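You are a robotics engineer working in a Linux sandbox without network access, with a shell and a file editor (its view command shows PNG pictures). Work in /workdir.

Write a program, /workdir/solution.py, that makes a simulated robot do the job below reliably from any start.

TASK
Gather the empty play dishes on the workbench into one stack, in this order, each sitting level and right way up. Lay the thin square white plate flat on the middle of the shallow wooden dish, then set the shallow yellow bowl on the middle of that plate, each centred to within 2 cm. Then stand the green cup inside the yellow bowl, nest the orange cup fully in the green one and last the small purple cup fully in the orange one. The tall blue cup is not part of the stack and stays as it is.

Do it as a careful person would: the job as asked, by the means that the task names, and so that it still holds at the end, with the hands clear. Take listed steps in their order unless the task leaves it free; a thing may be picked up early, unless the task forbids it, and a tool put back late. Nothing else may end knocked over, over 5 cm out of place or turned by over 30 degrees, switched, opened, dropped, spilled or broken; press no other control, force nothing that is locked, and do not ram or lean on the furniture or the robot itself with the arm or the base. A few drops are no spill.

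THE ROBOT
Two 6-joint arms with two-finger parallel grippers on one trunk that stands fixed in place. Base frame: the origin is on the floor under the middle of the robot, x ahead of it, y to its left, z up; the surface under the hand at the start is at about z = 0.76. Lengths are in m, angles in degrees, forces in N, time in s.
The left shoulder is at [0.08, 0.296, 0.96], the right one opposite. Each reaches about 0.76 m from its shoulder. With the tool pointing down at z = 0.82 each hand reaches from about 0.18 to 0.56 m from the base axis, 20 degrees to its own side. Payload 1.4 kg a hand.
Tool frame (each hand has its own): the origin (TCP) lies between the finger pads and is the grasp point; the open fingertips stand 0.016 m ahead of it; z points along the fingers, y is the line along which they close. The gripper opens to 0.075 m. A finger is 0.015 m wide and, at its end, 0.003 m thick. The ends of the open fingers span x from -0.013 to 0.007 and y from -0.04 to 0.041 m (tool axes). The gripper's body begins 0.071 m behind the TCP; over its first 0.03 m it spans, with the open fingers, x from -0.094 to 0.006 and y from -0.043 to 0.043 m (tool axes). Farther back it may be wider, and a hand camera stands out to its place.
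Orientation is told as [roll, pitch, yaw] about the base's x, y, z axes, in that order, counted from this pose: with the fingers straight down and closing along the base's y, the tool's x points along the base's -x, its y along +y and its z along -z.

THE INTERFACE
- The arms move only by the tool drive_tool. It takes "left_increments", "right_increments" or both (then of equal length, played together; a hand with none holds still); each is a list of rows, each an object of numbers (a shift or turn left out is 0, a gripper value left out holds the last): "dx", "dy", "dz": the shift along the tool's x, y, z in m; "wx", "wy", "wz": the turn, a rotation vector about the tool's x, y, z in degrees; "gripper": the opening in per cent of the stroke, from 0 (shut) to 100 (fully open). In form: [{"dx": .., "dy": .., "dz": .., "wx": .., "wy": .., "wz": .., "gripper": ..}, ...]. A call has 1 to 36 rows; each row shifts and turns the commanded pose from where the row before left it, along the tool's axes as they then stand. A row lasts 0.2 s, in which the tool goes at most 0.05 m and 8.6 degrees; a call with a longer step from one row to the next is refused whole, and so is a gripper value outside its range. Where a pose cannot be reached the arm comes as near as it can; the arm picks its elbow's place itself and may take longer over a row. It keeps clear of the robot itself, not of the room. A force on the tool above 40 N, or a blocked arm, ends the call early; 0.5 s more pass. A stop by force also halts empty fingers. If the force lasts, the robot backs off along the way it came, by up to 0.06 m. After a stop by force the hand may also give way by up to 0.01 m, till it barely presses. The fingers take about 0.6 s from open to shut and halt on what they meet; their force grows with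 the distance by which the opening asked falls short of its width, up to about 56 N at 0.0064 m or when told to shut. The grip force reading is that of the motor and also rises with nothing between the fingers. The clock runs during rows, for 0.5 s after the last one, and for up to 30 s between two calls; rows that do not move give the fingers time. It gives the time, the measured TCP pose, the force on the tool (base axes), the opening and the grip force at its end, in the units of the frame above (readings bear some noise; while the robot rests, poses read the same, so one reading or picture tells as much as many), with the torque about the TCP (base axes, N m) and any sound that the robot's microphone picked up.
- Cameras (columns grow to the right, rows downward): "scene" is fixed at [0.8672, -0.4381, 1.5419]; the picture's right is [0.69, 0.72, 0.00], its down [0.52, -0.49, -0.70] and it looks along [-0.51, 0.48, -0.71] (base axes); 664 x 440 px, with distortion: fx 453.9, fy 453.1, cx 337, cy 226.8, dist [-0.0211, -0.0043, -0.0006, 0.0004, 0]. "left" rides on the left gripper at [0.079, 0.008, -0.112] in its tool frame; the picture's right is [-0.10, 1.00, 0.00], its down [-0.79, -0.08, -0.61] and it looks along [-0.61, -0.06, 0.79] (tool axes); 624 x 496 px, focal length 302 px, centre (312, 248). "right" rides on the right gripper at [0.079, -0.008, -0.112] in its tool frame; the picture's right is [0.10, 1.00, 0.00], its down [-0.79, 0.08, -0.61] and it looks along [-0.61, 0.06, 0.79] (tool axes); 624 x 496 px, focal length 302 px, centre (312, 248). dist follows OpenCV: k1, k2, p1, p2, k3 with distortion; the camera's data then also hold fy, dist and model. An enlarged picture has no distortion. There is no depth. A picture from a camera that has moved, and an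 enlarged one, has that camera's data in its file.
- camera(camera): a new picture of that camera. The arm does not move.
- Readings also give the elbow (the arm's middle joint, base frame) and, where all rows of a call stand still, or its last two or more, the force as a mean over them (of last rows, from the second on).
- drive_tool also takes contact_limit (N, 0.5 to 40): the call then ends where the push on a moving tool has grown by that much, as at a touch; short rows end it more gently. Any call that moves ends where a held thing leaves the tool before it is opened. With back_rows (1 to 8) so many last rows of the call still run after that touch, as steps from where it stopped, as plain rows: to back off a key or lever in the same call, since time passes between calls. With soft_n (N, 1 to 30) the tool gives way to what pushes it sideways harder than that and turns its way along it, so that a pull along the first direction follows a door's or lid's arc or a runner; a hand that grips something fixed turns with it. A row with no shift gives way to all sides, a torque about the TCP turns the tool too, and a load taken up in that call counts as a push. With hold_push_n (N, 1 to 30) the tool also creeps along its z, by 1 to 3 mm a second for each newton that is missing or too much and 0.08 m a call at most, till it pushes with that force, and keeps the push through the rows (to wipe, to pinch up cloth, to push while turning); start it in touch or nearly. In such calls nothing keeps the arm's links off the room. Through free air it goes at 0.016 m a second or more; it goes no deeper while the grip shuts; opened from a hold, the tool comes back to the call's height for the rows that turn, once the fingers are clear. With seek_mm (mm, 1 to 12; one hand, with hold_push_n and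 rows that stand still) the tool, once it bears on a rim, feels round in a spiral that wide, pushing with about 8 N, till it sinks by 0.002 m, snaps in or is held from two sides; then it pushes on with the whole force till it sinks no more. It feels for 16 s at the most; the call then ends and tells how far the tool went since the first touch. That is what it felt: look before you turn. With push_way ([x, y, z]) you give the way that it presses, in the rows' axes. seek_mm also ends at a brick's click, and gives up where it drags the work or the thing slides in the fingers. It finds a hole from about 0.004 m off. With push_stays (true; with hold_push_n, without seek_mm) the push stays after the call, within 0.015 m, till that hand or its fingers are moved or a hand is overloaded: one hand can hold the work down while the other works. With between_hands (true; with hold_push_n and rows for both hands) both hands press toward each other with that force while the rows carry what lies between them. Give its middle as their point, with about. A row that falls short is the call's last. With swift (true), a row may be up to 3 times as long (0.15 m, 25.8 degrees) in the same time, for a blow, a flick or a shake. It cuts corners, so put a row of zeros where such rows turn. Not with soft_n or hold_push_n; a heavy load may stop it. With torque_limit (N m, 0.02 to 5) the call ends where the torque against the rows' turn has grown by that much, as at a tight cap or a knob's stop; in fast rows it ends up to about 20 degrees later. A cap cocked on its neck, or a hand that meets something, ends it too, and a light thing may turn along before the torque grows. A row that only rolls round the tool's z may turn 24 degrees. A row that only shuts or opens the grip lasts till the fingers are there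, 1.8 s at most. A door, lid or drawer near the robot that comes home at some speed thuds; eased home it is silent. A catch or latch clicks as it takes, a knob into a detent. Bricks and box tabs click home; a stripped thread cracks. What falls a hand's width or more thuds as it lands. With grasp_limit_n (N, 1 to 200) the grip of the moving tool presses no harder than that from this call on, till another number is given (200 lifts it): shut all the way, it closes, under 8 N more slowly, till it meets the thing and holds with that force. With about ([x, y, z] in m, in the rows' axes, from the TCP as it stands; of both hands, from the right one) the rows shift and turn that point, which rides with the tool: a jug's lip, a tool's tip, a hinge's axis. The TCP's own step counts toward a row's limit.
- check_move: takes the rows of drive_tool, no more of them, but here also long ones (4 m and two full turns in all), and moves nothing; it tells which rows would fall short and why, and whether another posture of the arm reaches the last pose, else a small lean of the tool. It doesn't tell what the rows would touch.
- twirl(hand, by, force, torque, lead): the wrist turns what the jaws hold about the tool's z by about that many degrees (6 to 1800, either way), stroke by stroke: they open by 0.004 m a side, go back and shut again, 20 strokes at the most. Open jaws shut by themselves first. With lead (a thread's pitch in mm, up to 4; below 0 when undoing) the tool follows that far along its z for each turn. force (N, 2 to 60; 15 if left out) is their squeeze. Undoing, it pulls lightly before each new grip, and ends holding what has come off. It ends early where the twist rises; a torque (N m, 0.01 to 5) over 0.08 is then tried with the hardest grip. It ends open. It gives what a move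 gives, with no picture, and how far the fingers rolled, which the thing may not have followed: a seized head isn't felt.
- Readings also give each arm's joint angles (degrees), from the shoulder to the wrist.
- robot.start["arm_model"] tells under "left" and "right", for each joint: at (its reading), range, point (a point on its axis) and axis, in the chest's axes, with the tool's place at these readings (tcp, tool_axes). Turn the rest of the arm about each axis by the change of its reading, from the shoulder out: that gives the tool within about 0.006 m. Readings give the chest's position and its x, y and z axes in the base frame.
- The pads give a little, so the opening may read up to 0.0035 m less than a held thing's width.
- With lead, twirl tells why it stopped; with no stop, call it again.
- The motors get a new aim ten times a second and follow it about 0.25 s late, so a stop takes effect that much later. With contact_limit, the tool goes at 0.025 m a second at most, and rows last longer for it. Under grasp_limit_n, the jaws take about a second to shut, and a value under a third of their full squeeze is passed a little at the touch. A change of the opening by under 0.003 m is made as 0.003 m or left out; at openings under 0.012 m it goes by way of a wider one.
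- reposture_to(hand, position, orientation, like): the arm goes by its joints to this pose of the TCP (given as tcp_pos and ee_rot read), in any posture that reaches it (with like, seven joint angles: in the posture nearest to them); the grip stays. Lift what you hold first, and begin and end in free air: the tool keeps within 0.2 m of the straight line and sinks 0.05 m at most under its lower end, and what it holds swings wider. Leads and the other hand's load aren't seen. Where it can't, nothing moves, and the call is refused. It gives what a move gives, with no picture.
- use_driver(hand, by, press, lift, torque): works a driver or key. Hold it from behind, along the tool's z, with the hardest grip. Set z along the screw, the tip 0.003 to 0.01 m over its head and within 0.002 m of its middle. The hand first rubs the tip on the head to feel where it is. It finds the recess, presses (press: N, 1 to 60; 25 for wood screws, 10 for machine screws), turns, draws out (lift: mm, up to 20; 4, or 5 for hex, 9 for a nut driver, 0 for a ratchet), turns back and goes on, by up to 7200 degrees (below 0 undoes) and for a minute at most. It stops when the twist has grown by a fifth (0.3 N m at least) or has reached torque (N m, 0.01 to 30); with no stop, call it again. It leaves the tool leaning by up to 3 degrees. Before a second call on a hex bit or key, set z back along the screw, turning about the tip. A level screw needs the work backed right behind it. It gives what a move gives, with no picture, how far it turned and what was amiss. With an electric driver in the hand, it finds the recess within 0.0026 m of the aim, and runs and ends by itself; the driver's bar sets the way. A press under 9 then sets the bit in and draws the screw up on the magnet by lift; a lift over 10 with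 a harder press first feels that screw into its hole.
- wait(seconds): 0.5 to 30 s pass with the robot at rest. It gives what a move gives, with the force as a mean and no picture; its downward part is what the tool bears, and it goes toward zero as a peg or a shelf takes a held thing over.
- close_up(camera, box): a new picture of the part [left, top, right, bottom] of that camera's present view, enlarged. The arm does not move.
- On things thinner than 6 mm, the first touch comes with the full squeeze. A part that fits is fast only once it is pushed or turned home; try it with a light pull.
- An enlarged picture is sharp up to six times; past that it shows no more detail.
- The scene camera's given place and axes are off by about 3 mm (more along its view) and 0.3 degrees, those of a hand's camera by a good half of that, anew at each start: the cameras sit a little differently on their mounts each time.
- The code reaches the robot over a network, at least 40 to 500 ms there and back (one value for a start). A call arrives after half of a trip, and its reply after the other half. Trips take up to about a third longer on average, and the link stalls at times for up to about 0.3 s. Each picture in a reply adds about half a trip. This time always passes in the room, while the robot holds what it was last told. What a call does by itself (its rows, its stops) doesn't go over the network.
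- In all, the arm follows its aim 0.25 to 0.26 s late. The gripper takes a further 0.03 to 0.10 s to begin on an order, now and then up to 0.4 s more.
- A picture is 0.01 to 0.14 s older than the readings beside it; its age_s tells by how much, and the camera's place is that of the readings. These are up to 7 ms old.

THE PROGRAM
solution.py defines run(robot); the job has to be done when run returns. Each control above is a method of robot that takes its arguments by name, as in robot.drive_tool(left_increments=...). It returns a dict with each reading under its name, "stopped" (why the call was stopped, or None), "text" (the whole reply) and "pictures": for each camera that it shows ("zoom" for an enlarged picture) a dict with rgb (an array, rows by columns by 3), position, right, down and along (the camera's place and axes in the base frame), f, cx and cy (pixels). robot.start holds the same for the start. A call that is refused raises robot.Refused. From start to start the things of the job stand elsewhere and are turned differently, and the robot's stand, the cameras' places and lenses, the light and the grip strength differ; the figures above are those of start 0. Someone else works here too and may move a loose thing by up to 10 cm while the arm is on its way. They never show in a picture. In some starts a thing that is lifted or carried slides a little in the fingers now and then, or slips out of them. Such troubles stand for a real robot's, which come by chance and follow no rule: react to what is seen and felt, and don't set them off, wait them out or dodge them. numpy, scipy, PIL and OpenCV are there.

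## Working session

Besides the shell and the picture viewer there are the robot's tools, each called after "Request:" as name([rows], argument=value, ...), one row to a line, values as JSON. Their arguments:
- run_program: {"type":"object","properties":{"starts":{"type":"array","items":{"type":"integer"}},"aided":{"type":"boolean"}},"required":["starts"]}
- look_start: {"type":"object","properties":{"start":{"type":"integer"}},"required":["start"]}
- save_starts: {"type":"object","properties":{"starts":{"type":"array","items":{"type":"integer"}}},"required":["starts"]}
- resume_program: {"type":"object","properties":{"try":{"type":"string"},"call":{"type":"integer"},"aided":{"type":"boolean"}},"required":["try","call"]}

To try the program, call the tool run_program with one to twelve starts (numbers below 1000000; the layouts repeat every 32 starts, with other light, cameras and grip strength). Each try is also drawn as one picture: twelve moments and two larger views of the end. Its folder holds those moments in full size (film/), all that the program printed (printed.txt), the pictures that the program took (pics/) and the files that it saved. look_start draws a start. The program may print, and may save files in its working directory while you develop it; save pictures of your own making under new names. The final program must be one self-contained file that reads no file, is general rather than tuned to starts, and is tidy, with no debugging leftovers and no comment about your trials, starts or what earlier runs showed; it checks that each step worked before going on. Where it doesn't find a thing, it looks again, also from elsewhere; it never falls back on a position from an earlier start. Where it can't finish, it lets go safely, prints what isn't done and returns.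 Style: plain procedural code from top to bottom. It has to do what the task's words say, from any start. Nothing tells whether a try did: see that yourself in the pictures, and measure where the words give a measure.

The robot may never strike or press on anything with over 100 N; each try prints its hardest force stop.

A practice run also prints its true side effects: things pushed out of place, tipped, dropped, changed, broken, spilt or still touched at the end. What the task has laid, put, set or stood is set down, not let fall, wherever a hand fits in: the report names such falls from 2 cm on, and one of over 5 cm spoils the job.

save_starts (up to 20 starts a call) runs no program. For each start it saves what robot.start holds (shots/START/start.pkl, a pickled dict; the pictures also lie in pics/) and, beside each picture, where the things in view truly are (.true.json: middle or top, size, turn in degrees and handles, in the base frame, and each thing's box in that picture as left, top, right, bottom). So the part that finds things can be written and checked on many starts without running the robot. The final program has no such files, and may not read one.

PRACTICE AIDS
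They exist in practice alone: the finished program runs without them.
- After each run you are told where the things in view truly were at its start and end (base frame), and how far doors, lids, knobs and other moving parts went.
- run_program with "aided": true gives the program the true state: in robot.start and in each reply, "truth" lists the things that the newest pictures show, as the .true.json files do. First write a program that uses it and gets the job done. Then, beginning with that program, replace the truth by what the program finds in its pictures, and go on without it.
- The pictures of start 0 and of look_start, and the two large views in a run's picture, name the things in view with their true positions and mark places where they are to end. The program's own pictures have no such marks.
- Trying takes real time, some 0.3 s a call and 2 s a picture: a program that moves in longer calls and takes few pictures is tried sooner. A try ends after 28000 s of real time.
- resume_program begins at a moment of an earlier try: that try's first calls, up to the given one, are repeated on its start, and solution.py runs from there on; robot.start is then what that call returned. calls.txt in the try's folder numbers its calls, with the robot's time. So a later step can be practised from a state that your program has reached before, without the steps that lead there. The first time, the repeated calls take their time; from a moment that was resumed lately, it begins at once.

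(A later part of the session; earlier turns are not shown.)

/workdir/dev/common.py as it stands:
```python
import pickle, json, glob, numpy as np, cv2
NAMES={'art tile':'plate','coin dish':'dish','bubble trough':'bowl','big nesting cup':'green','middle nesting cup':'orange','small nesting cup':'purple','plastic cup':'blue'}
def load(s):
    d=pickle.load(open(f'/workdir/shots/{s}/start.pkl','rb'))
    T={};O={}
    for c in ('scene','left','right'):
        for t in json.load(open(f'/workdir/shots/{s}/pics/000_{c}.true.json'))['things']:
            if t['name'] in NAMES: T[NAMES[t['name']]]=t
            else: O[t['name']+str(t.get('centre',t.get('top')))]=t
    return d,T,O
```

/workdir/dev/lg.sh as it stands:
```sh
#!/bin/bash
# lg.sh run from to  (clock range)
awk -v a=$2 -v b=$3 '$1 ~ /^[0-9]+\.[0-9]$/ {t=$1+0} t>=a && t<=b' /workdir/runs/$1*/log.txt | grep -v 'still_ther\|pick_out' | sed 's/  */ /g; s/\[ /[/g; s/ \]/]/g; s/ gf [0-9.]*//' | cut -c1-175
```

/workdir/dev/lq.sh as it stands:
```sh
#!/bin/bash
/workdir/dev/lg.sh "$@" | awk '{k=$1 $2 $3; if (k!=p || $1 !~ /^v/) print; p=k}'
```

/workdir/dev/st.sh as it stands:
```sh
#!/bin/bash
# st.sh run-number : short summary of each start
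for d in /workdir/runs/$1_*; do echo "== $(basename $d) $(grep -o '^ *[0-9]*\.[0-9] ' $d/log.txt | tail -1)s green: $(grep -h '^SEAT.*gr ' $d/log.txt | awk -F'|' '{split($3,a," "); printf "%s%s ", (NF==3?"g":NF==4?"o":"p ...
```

Request:
run_program(starts=[21,22,26,28,31,24], aided=true)

```text
start 21: the program ran to its end; ended at 297 s after 168 calls; force stops 0; side effects: none; picture: runs/038_start21/film.png
truly, at the start (base frame, m): art tile middle [0.55, -0.2, 0.862], turned 90.0 degrees; coin dish middle [0.519, 0.046, 0.766], turned -144.0 degrees; bubble trough middle [0.542, 0.268, 0.781], turned 1.0 degrees; big nesting cup middle [0.453, 0.418, 0.79], turned 30.0 degrees; bubble cup top [0.542, 0.268, 0.764], turned 1.0 degrees; middle nesting cup middle [0.404, 0.21, 0.788], turned 79.0 degrees; nest cup top [0.453, 0.418, 0.764], turned 30.0 degrees; small nesting cup middle [0.44, 0.302, 0.786], turned -179.0 degrees; nest cup top [0.404, 0.21, 0.764], turned 79.0 degrees; plastic cup middle [0.55, -0.2, 0.81], turned 90.0 degrees; rechargeable cell middle [0.647, -0.295, 0.791], turned -90.0 degrees; cell tester test button middle [0.66, -0.2, 0.789], slid to -0.0 (shut 0.0, open 0.003); rechargeable cell middle [0.689, -0.295, 0.791], turned -90.0 degrees; circuit board contact flap middle [0.71, -0.402, 0.83], turned to -0.0 degrees (shut 0.0, open 115.0); cell rack middle [0.71, -0.295, 0.769], turned -90.0 degrees; cell tester middle [0.7, -0.2, 0.798], turned -90.0 degrees
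truly, at the end (base frame, m): art tile middle [0.528, 0.04, 0.766], turned 135.0 degrees; coin dish middle [0.519, 0.046, 0.766], turned -144.0 degrees; bubble trough middle [0.535, 0.031, 0.789], turned -67.0 degrees; big nesting cup middle [0.535, 0.032, 0.807], turned 29.0 degrees; bubble cup top [0.535, 0.031, 0.772], turned -67.0 degrees; middle nesting cup middle [0.534, 0.033, 0.809], turned -2.0 degrees; nest cup top [0.536, 0.031, 0.781], turned 29.0 degrees; small nesting cup middle [0.534, 0.033, 0.811], turned 91.0 degrees; nest cup top [0.535, 0.032, 0.784], turned -2.0 degrees
truly, parts that move: cell tester test button slides from 0 (shut) to 3 (open) mm: -0 at the start, -0 to -0 on the way, -0 at the end; circuit board contact flap turns from 0 (shut) to 115 (open) degrees: -0 at the start, -0 to -0 on the way, -0 at the end; disc polisher lid turns from 0 (shut) to 100 (open) degrees: -0 at the start, -0 to -0 on the way, -0 at the end; disc polisher crank turns from 0 (shut) to 360 (open) degrees: 0 at the start, 0 to 0 on the way, 0 at the end; cell tester contact flap turns from 0 (shut) to 115 (open) degrees: -0 at the start, -0 to -0 on the way, -0 at the end; yellow bench drawer slides from 0 (shut) to 400 (open) mm: 0 at the start, 0 to 0 on the way, 0 at the end; toy safe door turns from 0 (shut) to 110 (open) degrees: 0 at the start, 0 to 0 on the way, 0 at the end; orange bench drawer slides from 0 (shut) to 400 (open) mm: 0 at the start, 0 to 0 on the way, 0 at the end
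297s v58 The stack is complete.

start 22: the program ran to its end; ended at 546 s after 228 calls; force stops 0; side effects: nest cup tipped; nest cup tipped; nest cup on the floor; nest cup on the floor; picture: runs/038_start22/film.png
truly, at the start (base frame, m): art tile middle [0.6, -0.25, 0.862], turned 90.0 degrees; coin dish middle [0.567, -0.017, 0.766], turned -55.0 degrees; bubble trough middle [0.601, 0.148, 0.781], turned 3.0 degrees; big nesting cup middle [0.466, 0.285, 0.79], turned -68.0 degrees; bubble cup top [0.601, 0.148, 0.764], turned 3.0 degrees; middle nesting cup middle [0.43, 0.033, 0.788], turned 90.0 degrees; nest cup top [0.466, 0.285, 0.764], turned -68.0 degrees; small nesting cup middle [0.499, 0.153, 0.786], turned 173.0 degrees; nest cup top [0.43, 0.033, 0.764], turned 90.0 degrees; plastic cup middle [0.6, -0.25, 0.81], turned 90.0 degrees
truly, at the end (base frame, m): art tile middle [0.562, -0.01, 0.766], turned 116.0 degrees; coin dish middle [0.567, -0.017, 0.766], turned -56.0 degrees; bubble trough middle [0.552, -0.001, 0.789], turned 2.0 degrees; bubble cup top [0.552, -0.001, 0.772], turned 2.0 degrees; small nesting cup middle [0.499, 0.153, 0.786], turned 173.0 degrees
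truly, parts that move: cell tester test button slides from 0 (shut) to 3 (open) mm: -0 at the start, -0 to -0 on the way, -0 at the end; circuit board contact flap turns from 0 (shut) to 115 (open) degrees: -0 at the start, -0 to -0 on the way, -0 at the end; cell tester contact flap turns from 0 (shut) to 115 (open) degrees: -0 at the start, -0 to -0 on the way, -0 at the end; disc polisher lid turns from 0 (shut) to 100 (open) degrees: -0 at the start, -0 to -0 on the way, -0 at the end; disc polisher crank turns from 0 (shut) to 360 (open) degrees: 0 at the start, 0 to 0 on the way, 0 at the end; orange bench drawer slides from 0 (shut) to 400 (open) mm: 0 at the start, 0 to 0 on the way, 0 at the end; counting coin bank reset button slides from 0 (shut) to 3 (open) mm: -0 at the start, -0 to -0 on the way, -0 at the end; toy safe door turns from 0 (shut) to 110 (open) degrees: 0 at the start, 0 to 0 on the way, 0 at the end
337s v54 Trying again: the orange is not found.
378s v62 Trying again: the green is not found.
419s v70 Trying again: the green is not found.
460s v78 Trying again: the green is not found.
501s v86 Trying again: the green is not found.
541s v94 Trying again: the green is not found.
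545s v94 Not done: the green is not in the stack; the orange is not in the stack; the purple is not in the stack.

start 26: the program ran to its end; ended at 275 s after 159 calls; force stops 0; side effects: none; picture: runs/038_start26/film.png
truly, at the start (base frame, m): art tile middle [0.5, -0.2, 0.862], turned 90.0 degrees; coin dish middle [0.463, 0.141, 0.766], turned -112.0 degrees; bubble trough middle [0.474, 0.32, 0.781], turned 44.0 degrees; big nesting cup middle [0.42, 0.504, 0.79], turned 155.0 degrees; bubble cup top [0.474, 0.32, 0.764], turned 44.0 degrees; middle nesting cup middle [0.319, 0.121, 0.788], turned 160.0 degrees; small nesting cup middle [0.34, 0.364, 0.786], turned -51.0 degrees; nest cup top [0.319, 0.121, 0.764], turned 160.0 degrees; plastic cup middle [0.5, -0.2, 0.81], turned 90.0 degrees; rechargeable cell middle [0.597, -0.295, 0.791], turned -90.0 degrees; cell tester test button middle [0.61, -0.2, 0.789], slid to -0.0 (shut 0.0, open 0.003); rechargeable cell middle [0.639, -0.295, 0.791], turned -90.0 degrees; cell rack middle [0.66, -0.295, 0.769], turned -90.0 degrees; cell tester middle [0.65, -0.2, 0.798], turned -90.0 degrees; rechargeable cell middle [0.681, -0.295, 0.791], turned -90.0 degrees; cell tester contact flap middle [0.69, -0.2, 0.84], turned to -0.0 degrees (shut 0.0, open 115.0)
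truly, at the end (base frame, m): art tile middle [0.462, 0.131, 0.766], turned 74.0 degrees; coin dish middle [0.463, 0.141, 0.766], turned -112.0 degrees; bubble trough middle [0.462, 0.13, 0.789], turned 3.0 degrees; big nesting cup middle [0.462, 0.13, 0.807], turned 116.0 degrees; middle nesting cup middle [0.462, 0.131, 0.809], turned -116.0 degrees; small nesting cup middle [0.463, 0.131, 0.811], turned 90.0 degrees
truly, parts that move: cell tester test button slides from 0 (shut) to 3 (open) mm: -0 at the start, -0 to -0 on the way, -0 at the end; cell tester contact flap turns from 0 (shut) to 115 (open) degrees: -0 at the start, -0 to -0 on the way, -0 at the end; disc polisher lid turns from 0 (shut) to 100 (open) degrees: -0 at the start, -0 to -0 on the way, -0 at the end; disc polisher crank turns from 0 (shut) to 360 (open) degrees: 0 at the start, 0 to 0 on the way, 0 at the end; counting coin bank reset button slides from 0 (shut) to 3 (open) mm: -0 at the start, -0 to -0 on the way, -0 at the end; circuit board contact flap turns from 0 (shut) to 115 (open) degrees: -0 at the start, -0 to -0 on the way, -0 at the end; toy safe number button slides from 0 (shut) to 3 (open) mm: -0 at the start, -0 to -0 on the way, -0 at the end; toy safe door turns from 0 (shut) to 110 (open) degrees: 0 at the start, 0 to 0 on the way, 0 at the end
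274s v58 The stack is complete.

start 28: the program ran to its end; ended at 337 s after 185 calls; force stops 0; side effects: none; picture: runs/038_start28/film.png
truly, at the start (base frame, m): art tile middle [0.55, -0.2, 0.862], turned 90.0 degrees; coin dish middle [0.515, 0.125, 0.766], turned 83.0 degrees; bubble trough middle [0.549, 0.376, 0.781], turned 80.0 degrees; big nesting cup middle [0.438, 0.495, 0.79], turned 10.0 degrees; bubble cup top [0.549, 0.376, 0.764], turned 80.0 degrees; middle nesting cup middle [0.365, 0.189, 0.788], turned 129.0 degrees; nest cup top [0.438, 0.495, 0.764], turned 10.0 degrees; small nesting cup middle [0.429, 0.343, 0.786], turned 93.0 degrees; nest cup top [0.365, 0.189, 0.764], turned 129.0 degrees; plastic cup middle [0.55, -0.2, 0.81], turned 90.0 degrees; rechargeable cell middle [0.647, -0.295, 0.791], turned -90.0 degrees; cell tester test button middle [0.66, -0.2, 0.789], slid to -0.0 (shut 0.0, open 0.003); rechargeable cell middle [0.689, -0.295, 0.791], turned -90.0 degrees; circuit board contact flap middle [0.71, -0.402, 0.83], turned to -0.0 degrees (shut 0.0, open 115.0); cell rack middle [0.71, -0.295, 0.769], turned -90.0 degrees; cell tester middle [0.7, -0.2, 0.798], turned -90.0 degrees
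truly, at the end (base frame, m): art tile middle [0.516, 0.131, 0.766], turned 159.0 degrees; coin dish middle [0.515, 0.125, 0.766], turned 82.0 degrees; bubble trough middle [0.513, 0.13, 0.789], turned 11.0 degrees; big nesting cup middle [0.514, 0.131, 0.806], turned -41.0 degrees; bubble cup top [0.513, 0.13, 0.772], turned 11.0 degrees; middle nesting cup middle [0.513, 0.133, 0.808], turned 165.0 degrees; nest cup top [0.513, 0.129, 0.78], turned -41.0 degrees; small nesting cup middle [0.513, 0.134, 0.81], turned 66.0 degrees; nest cup top [0.512, 0.131, 0.784], turned 165.0 degrees
truly, parts that move: cell tester test button slides from 0 (shut) to 3 (open) mm: -0 at the start, -0 to -0 on the way, -0 at the end; circuit board contact flap turns from 0 (shut) to 115 (open) degrees: -0 at the start, -0 to -0 on the way, -0 at the end; disc polisher lid turns from 0 (shut) to 100 (open) degrees: -0 at the start, -0 to -0 on the way, -0 at the end; disc polisher crank turns from 0 (shut) to 360 (open) degrees: 0 at the start, 0 to 0 on the way, 0 at the end; cell tester contact flap turns from 0 (shut) to 115 (open) degrees: -0 at the start, -0 to -0 on the way, -0 at the end; toy safe door turns from 0 (shut) to 110 (open) degrees: 0 at the start, 0 to 0 on the way, 0 at the end; toy safe number button slides from 0 (shut) to 3 (open) mm: -0 at the start, -0 to -0 on the way, -0 at the end; yellow bench drawer slides from 0 (shut) to 400 (open) mm: 0 at the start, 0 to 0 on the way, 0 at the end
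337s v72 The stack is complete.

start 31: the program ran to its end; ended at 383 s after 178 calls; force stops 0; side effects: none; picture: runs/038_start31/film.png
truly, at the start (base frame, m): art tile middle [0.55, -0.25, 0.862], turned 90.0 degrees; coin dish middle [0.589, -0.062, 0.766], turned 108.0 degrees; bubble trough middle [0.603, 0.281, 0.781], turned 11.0 degrees; big nesting cup middle [0.559, 0.152, 0.79], turned -166.0 degrees; bubble cup top [0.603, 0.281, 0.764], turned 11.0 degrees; middle nesting cup middle [0.423, 0.014, 0.788], turned -132.0 degrees; nest cup top [0.559, 0.152, 0.764], turned -166.0 degrees; small nesting cup middle [0.374, 0.127, 0.786], turned -149.0 degrees; nest cup top [0.423, 0.014, 0.764], turned -132.0 degrees; plastic cup middle [0.55, -0.25, 0.81], turned 90.0 degrees; rechargeable cell middle [0.647, -0.345, 0.791], turned -90.0 degrees
truly, at the end (base frame, m): art tile middle [0.593, -0.06, 0.766], turned 97.0 degrees; coin dish middle [0.589, -0.062, 0.766], turned 108.0 degrees; bubble trough middle [0.594, -0.062, 0.789], turned 22.0 degrees; big nesting cup middle [0.594, -0.061, 0.807], turned -154.0 degrees; bubble cup top [0.594, -0.062, 0.772], turned 22.0 degrees; middle nesting cup middle [0.593, -0.06, 0.809], turned -99.0 degrees; nest cup top [0.594, -0.062, 0.781], turned -154.0 degrees; small nesting cup middle [0.593, -0.059, 0.811], turned -127.0 degrees; nest cup top [0.593, -0.061, 0.785], turned -99.0 degrees
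truly, parts that move: disc polisher lid turns from 0 (shut) to 100 (open) degrees: -0 at the start, -0 to -0 on the way, -0 at the end; disc polisher crank turns from 0 (shut) to 360 (open) degrees: 0 at the start, 0 to 0 on the way, 0 at the end; toy safe door turns from 0 (shut) to 110 (open) degrees: 0 at the start, 0 to 0 on the way, 0 at the end; cell tester test button slides from 0 (shut) to 3 (open) mm: -0 at the start, -0 to -0 on the way, -0 at the end; cell tester contact flap turns from 0 (shut) to 115 (open) degrees: -0 at the start, -0 to -0 on the way, -0 at the end; orange bench drawer slides from 0 (shut) to 400 (open) mm: 0 at the start, 0 to 0 on the way, 0 at the end; toy safe number button slides from 0 (shut) to 3 (open) mm: -0 at the start, -0 to -0 on the way, -0 at the end; coin bank drawer slides from 0 (shut) to 85 (open) mm: 0 at the start, 0 to 0 on the way, 0 at the end
382s v65 The stack is complete.

start 24: the program ran to its end; ended at 372 s after 206 calls; force stops 0; side effects: none; picture: runs/038_start24/film.png
truly, at the start (base frame, m): art tile middle [0.5, -0.25, 0.862], turned 90.0 degrees; coin dish middle [0.538, -0.052, 0.766], turned 76.0 degrees; bubble trough middle [0.556, 0.201, 0.781], turned -168.0 degrees; big nesting cup middle [0.466, 0.338, 0.79], turned 159.0 degrees; bubble cup top [0.556, 0.201, 0.764], turned -168.0 degrees; middle nesting cup middle [0.323, -0.086, 0.788], turned 112.0 degrees; nest cup top [0.466, 0.338, 0.764], turned 159.0 degrees; small nesting cup middle [0.406, 0.131, 0.786], turned 9.0 degrees; nest cup top [0.323, -0.086, 0.764], turned 112.0 degrees; plastic cup middle [0.5, -0.25, 0.81], turned 90.0 degrees; rechargeable cell middle [0.597, -0.345, 0.791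], turned -90.0 degrees; circuit board contact flap middle [0.66, -0.452, 0.83], turned to -0.0 degrees (shut 0.0, open 115.0); rechargeable cell middle [0.639, -0.345, 0.791], turned -90.0 degrees; cell tester test button middle [0.61, -0.25, 0.789], slid to -0.0 (shut 0.0, open 0.003)
truly, at the end (base frame, m): art tile middle [0.525, -0.051, 0.766], turned 86.0 degrees; coin dish middle [0.523, -0.044, 0.766], turned 76.0 degrees; bubble trough middle [0.522, -0.053, 0.789], turned -167.0 degrees; big nesting cup middle [0.521, -0.052, 0.806], turned 163.0 degrees; bubble cup top [0.522, -0.053, 0.772], turned -167.0 degrees; middle nesting cup middle [0.52, -0.051, 0.808], turned -157.0 degrees; nest cup top [0.522, -0.054, 0.78], turned 163.0 degrees; small nesting cup middle [0.521, -0.05, 0.81], turned -23.0 degrees; nest cup top [0.521, -0.053, 0.784], turned -157.0 degrees; plastic cup middle [0.5, -0.25, 0.81], turned 90.0 degrees; circuit board contact flap middle [0.66, -0.452, 0.83], turned to -0.0 degrees (shut 0.0, open 115.0)
truly, parts that move: circuit board contact flap turns from 0 (shut) to 115 (open) degrees: -0 at the start, -0 to -0 on the way, -0 at the end; cell tester test button slides from 0 (shut) to 3 (open) mm: -0 at the start, -0 to -0 on the way, -0 at the end; disc polisher lid turns from 0 (shut) to 100 (open) degrees: -0 at the start, -0 to -0 on the way, -0 at the end; disc polisher crank turns from 0 (shut) to 360 (open) degrees: 0 at the start, 0 to 0 on the way, 0 at the end; counting coin bank reset button slides from 0 (shut) to 3 (open) mm: -0 at the start, -0 to -0 on the way, -0 at the end; cell tester contact flap turns from 0 (shut) to 115 (open) degrees: -0 at the start, -0 to -0 on the way, -0 at the end; orange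 bench drawer slides from 0 (shut) to 400 (open) mm: 0 at the start, 0 to 0 on the way, 0 at the end; toy safe number button slides from 0 (shut) to 3 (open) mm: -0 at the start, -0 to -0 on the way, -0 at the end
371s v68 The stack is complete.
```

```bash
cd /workdir; dev/st.sh 038; grep -n 'SEAT\|Trying' runs/038_start22/log.txt | head -12; dev/lq.sh 038_start22 245 320 | cut -c1-170 | tail -60
```

```text
== 038_start21  296.8 s green: g2.5/2d o2.3/2d p2.5/2d 
pl 10/11mm 0.0/0d | bo 13/11mm 0.0/0d | gr 1/1mm 2.5/2d | or 1/1mm 2.5/2d z0 | pu 0/0mm 2.5/2d z0
== 038_start22  545.3 s green: g2.1/2d g2.1/8d 
pl 9/9mm 0.0/0d | bo 12/13mm 0.0/0d
== 038_start24  371.1 s green: g2.3/2d o3.4/4d p4.1/4d 
pl 8/7mm 0.0/0d | bo 4/4mm 0.0/0d | gr 1/1mm 4.1/4d | or 1/1mm 4.1/4d z0 | pu 1/1mm 4.1/4d z0
== 038_start26  274.3 s green: g1.0/2d o0.6/1d p0.6/1d 
pl 10/10mm 0.0/0d | bo 1/1mm 0.0/0d | gr 0/0mm 0.6/1d | or 1/1mm 0.6/1d z0 | pu 1/1mm 0.6/1d z0
== 038_start28  337.3 s green: g5.3/6d g2.6/4d o6.3/7d o2.5/3d p3.6/4d 
pl 6/6mm 0.0/0d | bo 2/3mm 0.0/0d | gr 1/1mm 3.6/4d | or 1/2mm 3.6/4d z0 | pu 2/1mm 3.6/4d z0
== 038_start31  381.7 s green: g1.7/2d o1.5/2d p1.7/2d 
pl 5/4mm 0.0/0d | bo 2/2mm 0.0/0d | gr 0/1mm 1.7/2d | or 1/1mm 1.7/2d z0 | pu 1/1mm 1.7/2d z0
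68:SEAT pl 9/9mm 0.0/0d
134:SEAT pl 9/9mm 0.0/0d | bo 3/1mm 0.0/0d
227:SEAT pl 8/9mm 0.0/0d | bo 3/1mm 0.0/0d | gr 1/0mm 2.1/2d
294:SEAT pl 9/9mm 0.0/0d | bo 13/13mm 0.0/0d | gr 14/616mm 2.1/8d
334:Trying again: the orange is not found.
343:SEAT pl 9/9mm 0.0/0d | bo 12/13mm 0.0/0d
352:Trying again: the green is not found.
359:SEAT pl 9/9mm 0.0/0d | bo 12/13mm 0.0/0d
367:Trying again: the green is not found.
374:SEAT pl 9/9mm 0.0/0d | bo 12/13mm 0.0/0d
382:Trying again: the green is not found.
389:SEAT pl 9/9mm 0.0/0d | bo 12/13mm 0.0/0d
 245.0 pinch_vessel:reach r rows 5 at [407.8 64. 821.8] miss [0.1 1.5 0.7] F [-0.3 0.3 1.] open 30.0 q [50 44 85 25 -23 29] 
 v041 sight orange a 0.93 s 0.93 dp [-0.2 0.4 -1.3] dr [0.2 1. 2.1] | true [430. 33. 788.] tilt 0 err [-7.5 0. -1.3]
 error right [-12.6 10.9 4.7] [1.4 -2.2 7.7]
 247.1 pinch_vessel:reach r rows 2 at [407.5 61.5 820.7] miss [-0.2 -1.1 -0.4] F [-3.6 -3.3 0.6] open 30.0 q [49 44 85 25 -22 29] 
 249.4 pinch_vessel:grip r rows 5 at [407.5 61.6 821.] miss [-0.2 -1. -0.1] F [-2.8 -2.6 0.1] open 3.7 q [49 44 85 26 -22 29] 
 251.5 take_vessel:drive r rows 5 at [407.3 61. 842.5] miss [-0.2 -0.6 -3.5] F [0.4 1. -1.9] open 3.7 q [49 42 82 30 -22 29] 
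 v042 check_hold orange a 0.98 s 0.85 dp [-3.5 -3.7 2.9] dr [-0.7 -2.2 -8.5] | true [427. 30. 810.] tilt 1 err [-9.7 -1.3 2.4]
 256.2 stack_vessel:travel r rows 15 at [428.8 11.2 916.7] miss [-0.6 0.5 1.2] F [-1.2 0.8 -2.2] open 3.7 q [37 30 85 34 9 -17] 
 v043 check_hold orange a 0.98 s 0.85 dp [0.3 0.4 -0.2] dr [-0. 0.2 22.2] | true [469. -4. 888.] tilt 1 err [-11.5 -1.5 -2.5]
 v043 sight green a 0.80 s 0.59 dp [-9.6 3.9 -4.4] dr [-1.2 2.7 3.9] | true [563. -9. 807.] tilt 2 err [-16.1 4.6 -3.9]
 error right [-9.4 3.8 3.9] [2.5 -4.9 7.8]
 261.8 stack_vessel:travel r rows 15 at [527.5 9.1 919.9] miss [1.7 0.6 9.5] F [-9.4 -4.5 -3.1] open 3.7 q [31 56 39 57 12 -22] 
 v044 check_hold orange a 0.98 s 0.85 dp [-0.1 0.5 -0.2] dr [-0.5 -0.1 21.7] | true [563. -2. 890.] tilt 0 err [-6.5 -4.9 -0.9]
 v044 sight green a 0.94 s 0.34 dp [3.5 -3.9 -2.7] dr [-0.7 -0.1 1.5] | true [563. -9. 807.] tilt 2 err [-4.4 -3.4 -2.2]
 error right [-12.6 5.9 6.9] [3.2 -4.9 7.8]
 264.6 stack_vessel:reach r rows 4 at [524.3 8.3 894.6] miss [-1.6 0.1 -9.9] F [-6.3 -3.1 0.7] open 3.7 q [30 60 37 58 12 -23] 
 266.1 stack_vessel:reach r rows 3 at [523.5 5.8 897.8] miss [-2.4 -2.4 -6.7] F [-0.7 0.7 -1.5] open 3.7 q [30 58 41 55 12 -23] 
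 267.6 stack_vessel:reach r rows 2 at [527.5 9.4 907.] miss [1.6 1.2 2.5] F [-1.7 -0.7 -1.2] open 3.7 q [30 58 38 57 12 -23] 
 268.9 stack_vessel:reach r rows 2 at [525.7 8.1 906.7] miss [-0.2 -0.1 2.2] F [0.3 0.2 -1.] open 3.7 q [30 57 40 56 12 -23] 
 270.3 stack_vessel:reach r rows 2 at [526.3 9.3 909.7] miss [0.4 1.1 5.2] F [-4.8 -2.9 -1.7] open 3.7 q [30 58 38 57 12 -23] 
 v045 check_hold orange a 0.98 s 0.85 dp [-0.1 -0.4 -0.7] dr [-0.1 0.1 21.2] | true [566. -6. 876.] tilt 1 err [-11.1 -1.4 2.1]
 v045 sight green a 0.96 s 0.49 dp [-1.2 0.2 -0.6] dr [-1.1 0.6 21.4] | true [563. -9. 807.] tilt 2 err [-8.9 0.6 -0.1]
 error right [-11.7 4.7 7.6] [3.6 -5.1 7.8]
 272.8 stack_vessel:reach r rows 3 at [526.7 7.7 897.7] miss [0.8 -1. -1.3] F [-0.7 -0.5 1.] open 3.7 q [31 59 39 56 12 -23] 
 275.2 stack_vessel:drive r rows 7 at [527.7 8.6 879.2] miss [1.4 0.2 10.7] F [-0.4 0.3 1.] open 3.7 q [31 57 47 49 12 -23] 
 v046 check_hold orange a 0.85 s 0.70 dp [0.1 1.7 0.7] dr [1.5 -0. -1.1] | true [568. -6. 846.] tilt 1 err [-11.6 -1.3 2.5]
 v046 sight green a 0.95 s 0.49 dp [-1.5 0.1 -0.5] dr [-0.4 1.2 0.2] | true [564. -8. 807.] tilt 2 err [-9.7 -0.6 0.]
 error right [-12.3 4. 7.6] [3.9 -6.3 7.8]
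 278.9 stack_vessel:drive r rows 9 at [525.2 8.7 849.1] miss [-1.5 0.4 -7.2] F [-1.6 -1. 1.6] open 3.7 q [31 61 45 49 12 -23] 
 280.8 stack_vessel:let_go r rows 2 at [525.6 8.9 848.4] miss [-1.1 0.6 -7.9] F [-5.7 -3.5 0.3] open 29.7 q [31 62 44 49 12 -23] 
 283.0 stack_vessel:let_go r rows 6 at [522.5 6.9 872.1] miss [-3.1 -2. -16.3] F [1.7 1.3 -1.2] open 29.7 q [31 64 34 59 12 -23] 
 291.2 park:travel r rows 36 at [393.8 -473.6 1048.] miss [107.4 52.8 -20.8] F [0.9 -0.8 -0.7] open 29.7 q [-25 16 73 68 -5 2] 
 294.4 park:travel r rows 11 at [283.2 -527. 1066.7] miss [-3.2 -0.6 -2.1] F [2.9 -2.1 2.5] open 29.7 q [-41 3 84 70 -10 9] 
 v048 measure green a 0.00 s 0.72 dp [0. 0. 0.] dr [0. 0. 0.] | true [274. -551. 1025.] tilt 8 err [269.1 550.1 -217.5]
 v048 measure orange a 0.00 s 0.72 dp [0. 0. 0.] dr [0. 0. 0.] | true [275. -552. 1032.] tilt 7 err [280.1 543.2 -222.5]
SEAT pl 9/9mm 0.0/0d | bo 13/13mm 0.0/0d | gr 14/616mm 2.1/8d
 304.6 find:travel l rows 31 at [273.5 119.9 1051.8] miss [0.3 -1.2 0.1] F [0.6 0.5 1.9] open 75.0 q [-36 6 80 84 -5 -1] 
 309.5 find:travel l rows 13 at [333. 251.5 1050.] miss [-1. -0.2 -1.7] F [-4.7 1.5 -4.3] open 75.0 q [-7 8 78 86 -4 -1] 
 314.8 find:travel l rows 15 at [317.3 421.7 1049.6] miss [5.1 4.1 -2.1] F [-1.2 -2.4 -1.6] open 75.0 q [27 10 76 87 -3 -3] clock: 314.8 left_tcp_pos: [0.3241, 0.4219, 1.
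 319.4 park:travel l rows 11 at [283.6 522.2 1070.5] miss [-2.7 -4.2 1.7] F [2.8 1.7 3.5] open 75.0 q [44 5 78 77 0 -4] 
```

```bash
cd /workdir/dev; cat t6.py | head -40; grep -h 'error right' ../runs/038_start22/log.txt | awk '{print}' | sed -n '1,40p' | cut -c17- | tr -s ' ' | tr '\n' ';'; for d in ../runs/0{28,31,38}_*; do echo -n "$(basename $d): "; grep -h 'let_go.*rows 2' $d/log.txt | sed 's/.*miss \[ *\([^]]*\)\].*q \[ *\([^]]*\)\].*/\1 \2/' | awk '{printf "e%s z%s; ", $6, $3}'; echo; done
```

```text
import time,sys
for f in ('p1_head','p2_vision','p3_arm','p4_look','p5_steps'): exec(open(f'/workdir/dev/{f}.py').read())
from common import load
np.set_printoptions(precision=0,suppress=True,linewidth=220)
def m(hand,pose):
    q=joints_for(hand,*pose); r=np.minimum(q-LOWEST,HIGHEST-q); return f"{q[2]:3.0f}/{np.delete(r,2).min():2.0f}"
for s in map(int,sys.argv[1:]):
    d,T,O=load(s); pic=d['pictures']['scene']; v=make_view(pic,colour_gain(pic,np.ones(3)))
    job=SimpleNamespace(scene=v,things={k:upright(*t['centre'][:2],t['foot_top_z'][0],np.radians(t['yaw'])) for k,t in T.items()},held=None,kind='plate',tried={'plate':[]})
    job.error = {hand: (np.zeros(3), np.eye(3)) for hand in SHOULDERS}
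    job.box=find_box(v,job.things['dish'][0]); t0=time.time()
    cost,hand,q,(under,cl)=plan_scoop(job)
    P=compose(compose(job.things['plate'],upright(0,0,0,q*np.pi/2)),under); z=P[1][:,2]
    c2,q2,sl=plan_lay(job,hand,inverse(cl),seat_of(job,'plate')); st=lay_poses(seat_of(job,'plate'),q2,sl,inverse(cl))[0]; pl=compose(st,inverse(cl))
    line=f"{s:2d} {hand[0]}{cost:3.0f} p{np.degrees(np.arcsin(-z[2])):2.0f} {m(hand,P)} s{np.degrees(sl):.0f} {m(hand,st)}"
    for k in ORDER[1:]:
        if k!='plate':
            t0=time.time(); cost,hand,pose=plan_pinch(job,k,job.things[k],seat_of(job,k))
            ps=all_round(seat_of(job,k),compose(inverse(job.things[k]),pose)); i=put_effort(job,hand,k,ps).argmin()
            line+=f" |{hand[0]}{cost:3.0f} t{np.degrees(np.arccos(-pose[1][2,2])):2.0f} {m(hand,pose)} {m(hand,(ps[0][i],ps[1][i]))}"
        job.things[k]=seat_of(job,k)
    print(line)
 [-21.8 -6.2 8.3] [-3.4 -5.9 1.4]; [-22. -6. 8.8] [-3.6 -6. 1.4]; [-22.2 -6. 9.2] [-3.6 -6.1 1.4]; [-22.7 -5.8 9.5] [-3.4 -6.1 1.4]; [-9.6 -1.9 6.1] [-1.1 -3.5 6. ]; [-7.4 -0.3 9.1] [-3.5 0.4 7.9]; [-7.4 -0.3 9.5] [-3.5 0.4 7.9]; [-9.2 -0. 9.7] [-3.9 0.4 7.7]; [-9.4 7.1 4.8] [ 1.5 -1.2 7.7]; [-11.7 11.1 3.7] [ 1.7 -1.3 7.7]; [-12.6 10.9 4.7] [ 1.4 -2.2 7.7]; [-9.4 3.8 3.9] [ 2.5 -4.9 7.8]; [-12.6 5.9 6.9] [ 3.2 -4.9 7.8]; [-11.7 4.7 7.6] [ 3.6 -5.1 7.8]; [-12.3 4. 7.6] [ 3.9 -6.3 7.8];028_start17: e81 z0.6; e81 z-1.4; e78 z-3.4; e82 z-2.7; 
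028_start20: e83 z5.4; e77 z-0.7; e78 z-0.1; e76 z-4.; e86 z-0.2; 
028_start21: e96 z5.8; e90 z-0.8; e80 z-1.1; e88 z-1.8; 
028_start22: e79 z2.7; e77 z2.3; e84 z-0.6; e89 z-0.3; 
028_start23: e84 z0.8; e76 z1.8; e84 z-1.5; e88 z-1.5; 
028_start24: e77 z-8.3; e78 z-1.7; e76 z-2.4; e91 z-0.4; 
028_start25: e83 z1.; e63 z0.1; e83 z-1.4; e85 z-1.2; 
028_start26: e100 z2.3; e96 z-0.6; e97 z-1.2; e89 z-0.3; e93 z-1.7; 
031_start14: e87 z4.; e115 z-0.7; e102 z0.2; e106 z-1.8; 
031_start18: e94 z1.2; e74 z-1.9; e88 z-2.7; e89 z0.7; 
031_start19: e80 z1.5; e81 z-0.7; e74 z0.3; e88 z0.2; 
031_start21: e95 z4.6; e78 z0.8; e74 z-1.9; e78 z-3.1; 
031_start22: e77 z2.6; e81 z-0.2; e58 z-2.2; e82 z-0.4; 
031_start27: e118 z2.7; e78 z1.6; e86 z1.5; e83 z-1.1; 
031_start28: e112 z0.4; e81 z-1.3; e88 z-0.8; e78 z-1.; e87 z-0.9; 
031_start31: e70 z0.7; e64 z0.3; e84 z1.3; e84 z-0.7; e46 z2.9; e90 z-0.4; 
038_start21: e98 z3.7; e76 z1.; e67 z-0.7; e85 z-0.4; 
038_start22: e79 z1.8; e82 z0.4; e44 z-7.9; 
038_start24: e75 z-7.; e95 z-1.2; e75 z0.; e74 z1.4; e89 z-0.7; 
038_start26: e94 z1.6; e87 z1.9; e92 z-0.8; e90 z-1.2; 
038_start28: e114 z2.3; e79 z0.5; e87 z0.2; e82 z-0.1; e86 z1.3; e78 z-1.; 
038_start31: e65 z2.7; e65 z-0.9; e78 z1.2; e80 z1.6; 
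```

```bash
cd /workdir/dev; grep -h ' dish ' ../runs/038_start24/log.txt | sed 's/.*\(v[0-9]*\) \([a-z_]*\).*true \(\[[^]]*\]\).*/\1 \2 \3/' | awk '{k=$3 $4; if (k!=p) print; p=k}'; ./lq.sh 038_start24 128 150 | cut -c1-170; python3 t6.py $(seq 0 31) 2>&1 | cut -c1-150
```

```text
v003 pick_out [538. -52. 766.]
v027 still_ther [523. -44. 766.]
 128.6 stack_vessel:reach l rows 3 at [500.1 -33.6 812.6] miss [2.8 -2. 3.8] F [-1.2 0.9 5.1] open 4.2 q [-32 52 74 29 -4 -89] 
 129.8 stack_vessel:reach l rows 3 at [499.7 -33.4 812.6] miss [2.4 -1.8 3.8] F [-4.9 2. 5.3] open 4.2 q [-32 52 74 29 -3 -89] 
 131.9 stack_vessel:drive l rows 7 at [500.2 -33.7 812.1] miss [2.9 -2.1 10.3] F [-0.3 -0.6 6.8] open 4.2 q [-32 52 74 29 -4 -89] 
 133.1 stack_vessel:let_go l rows 2 at [490.8 -28.1 794.8] miss [-6.5 3.5 -7.] F [1.4 -1.5 3.7] open 29.8 q [-32 53 75 30 -4 -89] 
 134.9 stack_vessel:let_go l rows 6 at [477.9 -20.1 813.2] miss [-12.9 8. -21.6] F [0.4 0.6 -1.5] open 30.0 q [-32 52 72 38 -4 -89] 
 142.8 park:travel l rows 36 at [413.3 449.2 1024.1] miss [127. -77.2 -44.7] F [4.1 2. 1.7] open 30.0 q [25 13 81 63 -2 -24] 
 146.0 park:travel l rows 13 at [284.5 525.9 1073.4] miss [-1.8 -0.5 4.6] F [2.1 2.2 2.6] open 30.0 q [44 0 85 72 -2 -2] 
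SEAT pl 22/8mm 0.0/0d | bo 19/4mm 0.0/0d
 0 l  2 p 6  84/26 s61 123/64 |l  0 t20  88/53 108/28 |l  0 t 4  97/40  79/26 |l  1 t13 100/40  81/21 |l  1 t13 105/43  79/21
 1 r  6 p10 135/17 s61  88/74 |l  1 t20  97/28  72/25 |l  3 t44  90/44  78/68 |r  3 t44 109/46  80/70 |r  3 t44  87/67  80/70
 2 l  3 p 6  90/28 s61 116/47 |l  0 t20  93/50  87/52 |l  0 t13 108/27  83/23 |l  1 t13 112/42  81/22 |l  1 t13 114/29  79/22
 3 l  4 p 6  62/27 s54  93/49 |l  2 t41 111/61  75/61 |r  3 t44  78/63  91/56 |r  1 t13 111/41  82/20 |r  1 t20  82/50  81/46
 4 l  2 p 6  81/27 s54  93/65 |l  3 t41  88/32  69/60 |l  4 t52  98/36  71/61 |r  2 t36 115/64  82/67 |r  2 t36  88/67  81/66
 5 r  1 p 6 109/24 s47  97/64 |l  0 t22  81/54  86/58 |l  1 t28  94/46  83/57 |l  1 t28 116/68  81/56 |l  1 t28 104/36  80/55
 6 r  2 p 6 103/18 s47  92/26 |l  0 t22  88/61  87/27 |l  2 t36 112/62  81/67 |l  2 t36  94/55  79/65 |l  2 t36  99/38  79/65
 7 l  2 p 6  90/28 s61 101/66 |l  0 t20 100/61  86/38 |r  1 t28  84/59  91/58 |r  0 t 4 115/47  92/25 |r  0 t 4 103/25  90/25
 8 l  2 p 6  83/26 s61 117/58 |l  0 t20  89/40  86/54 |l  1 t28  89/53  80/55 |l  1 t28 115/38  79/55 |l  1 t28  91/51  77/55
 9 l  1 p 6  81/27 s61  85/47 |l  0 t20 106/33  85/32 |l  2 t36  94/39  80/66 |r  2 t36  77/64  83/67 |l  2 t36 117/36  78/65
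10 l  2 p 6  69/29 s61  86/73 |l  1 t20 100/26  77/21 |l  2 t44 115/40  81/70 |r  1 t28 110/68  86/58 |r  1 t28  89/65  85/57
11 l  2 p 6  69/29 s61  97/50 |l  0 t20  88/52  86/46 |l  0 t 4  99/40  89/34 |l  0 t 4  97/40  89/25 |l  0 t 4 102/39  87/25
12 r  2 p14  90/18 s54 108/66 |l  0 t20  95/32  79/23 |l  2 t44 107/45  82/67 |l  3 t44 111/53  82/71 |l  3 t44 100/39  82/71
13 r  7 p10 135/17 s40 121/36 |l  5 t47 105/74  58/52 |l  8 t52 113/48  53/52 |r  2 t36 109/50  77/65 |r  2 t44  86/69  88/74
14 r 14 p14 142/11 s61 143/14 |r  0 t20  97/25  88/29 |r  0 t13  80/24 104/34 |r  0 t 4 114/43 106/39 |r  0 t 4  95/40 103/38
15 l  2 p 6  96/30 s47 123/31 |l  0 t20  95/50  89/53 |l  1 t28 114/58  83/57 |r  1 t13  96/41  79/20 |l  1 t28 119/34  80/56
16 l  2 p 6  80/30 s54  99/33 |r  0 t20  89/40  90/48 |l  2 t36 116/54  76/64 |r  0 t 4 108/43  92/25 |r  0 t 4  94/40  91/25
17 l  2 p 6  76/28 s54 109/56 |l  0 t20  92/56  88/25 |r  2 t36  87/65  84/67 |r  2 t36 113/54  82/67 |r  2 t36 112/63  81/67
18 l  2 p 6  76/27 s61 118/68 |l  0 t20 113/61  91/55 |l  0 t 4  96/27  79/25 |l  1 t13 114/31  82/20 |l  1 t13 109/27  80/20
19 r  3 p10 115/18 s61 101/42 |l  0 t20  89/54  87/37 |l  2 t36 103/35  85/68 |l  2 t36  96/35  83/67 |l  2 t36 115/56  82/67
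20 r  6 p10 135/17 s54  84/65 |l  0 t20  87/41  82/32 |l  2 t36 117/37  78/65 |l  2 t36 113/62  76/64 |l  2 t36  94/51  75/64
21 l  1 p 6  96/26 s61 110/41 |l  0 t20  88/52  98/32 |l  1 t28  90/47  83/57 |l  1 t28 114/61  81/56 |l  1 t28 116/70  80/55
22 r  1 p 6 109/24 s54  87/48 |l  1 t28  87/62  75/46 |l  3 t44 112/51  78/68 |r  2 t44  91/41  84/72 |l  3 t44 100/39  76/68
23 r  2 p10 115/18 s54 112/58 |l  0 t20  89/54  84/51 |l  1 t13 113/46  76/25 |l  1 t28 102/51  87/58 |l  1 t28  99/38  86/58
24 l  1 p 6  96/26 s54 105/68 |l  1 t20  87/54  74/26 |l  2 t44  91/43  80/69 |r  2 t36 109/41  88/70 |r  2 t36  84/70  87/69
25 l  2 p 6  88/29 s54 119/71 |l  0 t20 105/61  90/56 |l  1 t13 109/29  74/26 |l  1 t28 112/66  86/58 |l  1 t28 110/39  85/57
26 l  2 p 6 101/27 s61 115/54 |l  0 t20 100/52  90/45 |l  0 t 4  94/40  89/36 |l  0 t 4 111/45  98/30 |l  0 t 4 116/26  94/38
27 l  2 p 6  76/27 s54  97/42 |r  0 t22  82/44 118/53 |l  2 t44 107/39  81/70 |r  0 t 4 104/40  93/27 |r  0 t 4  85/25  91/28
28 l  1 p 6  95/27 s47 102/33 |l  0 t20  89/54 111/27 |l  0 t 4  94/41  82/27 |l  0 t13 115/43  84/22 |l  0 t13 117/33  82/23
29 l  1 p 6  83/26 s54  83/65 |l  4 t55  90/45  74/58 |l  6 t52 122/36  59/55 |r  4 t52  94/40  76/65 |r  4 t52  89/60  76/65
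30 l  2 p 6  67/27 s54  93/52 |l  3 t34  89/71  65/51 |l  4 t52 117/37  76/64 |r  2 t36 114/44  86/69 |r  3 t44  75/64  94/64
31 l  2 p 6  69/29 s54  78/66 |l  3 t41 101/40  69/60 |l  4 t52  99/41  70/61 |r  2 t44 100/45  84/72 |r  2 t44  90/50  83/72
```

```bash
cd /workdir/dev; ./lq.sh 038_start24 108 134 | cut -c1-170; python3 show.py 038_start24 21 23 24 25 26 27
```

```text
 112.8 stack_vessel:travel l rows 15 at [496.2 -31. 819.8] miss [-1.1 1. -0.1] F [-0.2 1.2 1.5] open 4.2 q [-32 51 71 34 -4 -88] 
 v023 check_hold bowl a 0.77 s 0.69 dp [-0.4 -0.4 -0.] dr [-0. 0.3 17.9] | true [545. -61. 802.] tilt 2 err [-7.6 5.2 3.1]
 v023 sight plate a 0.84 s 0.53 dp [-1.2 0.8 -5.4] dr [-0.1 -0.1 0.2] | true [539. -59. 766.] tilt 0 err [-1.3 3.3 -5.4]
 error left [-3.8 12.2 0.] [2.9 0.1 0.4]
 115.5 stack_vessel:reach l rows 3 at [499. -33. 812.1] miss [1.7 -1.3 -1.8] F [1.2 -0.2 1.5] open 4.2 q [-32 52 73 30 -4 -88] 
 116.6 stack_vessel:reach l rows 2 at [497.7 -32. 813.5] miss [0.4 -0.3 -0.4] F [3.3 -1.5 -1.5] open 4.2 q [-32 52 73 31 -4 -88] 
 v024 check_hold bowl a 0.79 s 0.68 dp [0.2 -0. 0.5] dr [-0.1 -0. -0.1] | true [546. -61. 789.] tilt 1 err [-6.5 4.2 10.7]
 v024 sight plate a 0.82 s 0.50 dp [-0.1 0. -0.8] dr [-0.1 -0. 0.2] | true [539. -59. 766.] tilt 0 err [-0.3 2.5 -0.8]
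 error left [-3.5 12.2 0.9] [3. 0.1 0.2]
 119.1 stack_vessel:reach l rows 2 at [497.7 -32.4 814.] miss [0.6 -0.7 2.4] F [5.8 -2.8 -1.4] open 4.2 q [-32 52 74 31 -3 -89] 
 120.1 stack_vessel:reach l rows 2 at [498.9 -32.4 812.5] miss [1.8 -0.7 0.9] F [-2.7 1.2 1.8] open 4.2 q [-32 52 74 30 -3 -88] 
 121.2 stack_vessel:reach l rows 2 at [498.6 -33. 812.3] miss [1.5 -1.3 0.7] F [-0.7 0.8 1.] open 4.2 q [-32 52 74 30 -3 -89] 
 122.2 stack_vessel:reach l rows 2 at [497.2 -32.1 813.2] miss [0.1 -0.4 1.6] F [-4.2 2.5 0.6] open 4.2 q [-32 52 73 31 -3 -88] 
 v025 check_hold bowl a 0.77 s 0.69 dp [-0.5 -0. -0.] dr [-0.1 -0. -0.] | true [545. -61. 789.] tilt 1 err [-6.5 4.1 10.]
 v025 sight plate a 0.81 s 0.50 dp [-0.5 -0.2 -1.8] dr [-0.1 -0.1 0.1] | true [539. -59. 766.] tilt 0 err [-0.6 2.3 -1.8]
 error left [-3. 12.4 2.8] [3.1 0.2 0.1]
 124.9 stack_vessel:reach l rows 3 at [499.5 -32.4 814.2] miss [2.2 -0.8 5.4] F [1.7 0.5 2.8] open 4.2 q [-32 52 74 30 -3 -88] 
 126.1 stack_vessel:reach l rows 3 at [500.2 -34.2 813.4] miss [2.9 -2.6 4.6] F [1.7 -1.2 4.1] open 4.2 q [-33 52 75 28 -3 -89] 
 127.4 stack_vessel:reach l rows 3 at [500.6 -33.6 813.1] miss [3.3 -2. 4.3] F [-4.6 3. 4.1] open 4.2 q [-32 52 74 29 -3 -89] 
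 128.6 stack_vessel:reach l rows 3 at [500.1 -33.6 812.6] miss [2.8 -2. 3.8] F [-1.2 0.9 5.1] open 4.2 q [-32 52 74 29 -4 -89] 
 129.8 stack_vessel:reach l rows 3 at [499.7 -33.4 812.6] miss [2.4 -1.8 3.8] F [-4.9 2. 5.3] open 4.2 q [-32 52 74 29 -3 -89] 
 131.9 stack_vessel:drive l rows 7 at [500.2 -33.7 812.1] miss [2.9 -2.1 10.3] F [-0.3 -0.6 6.8] open 4.2 q [-32 52 74 29 -4 -89] 
 133.1 stack_vessel:let_go l rows 2 at [490.8 -28.1 794.8] miss [-6.5 3.5 -7.] F [1.4 -1.5 3.7] open 29.8 q [-32 53 75 30 -4 -89] 
```

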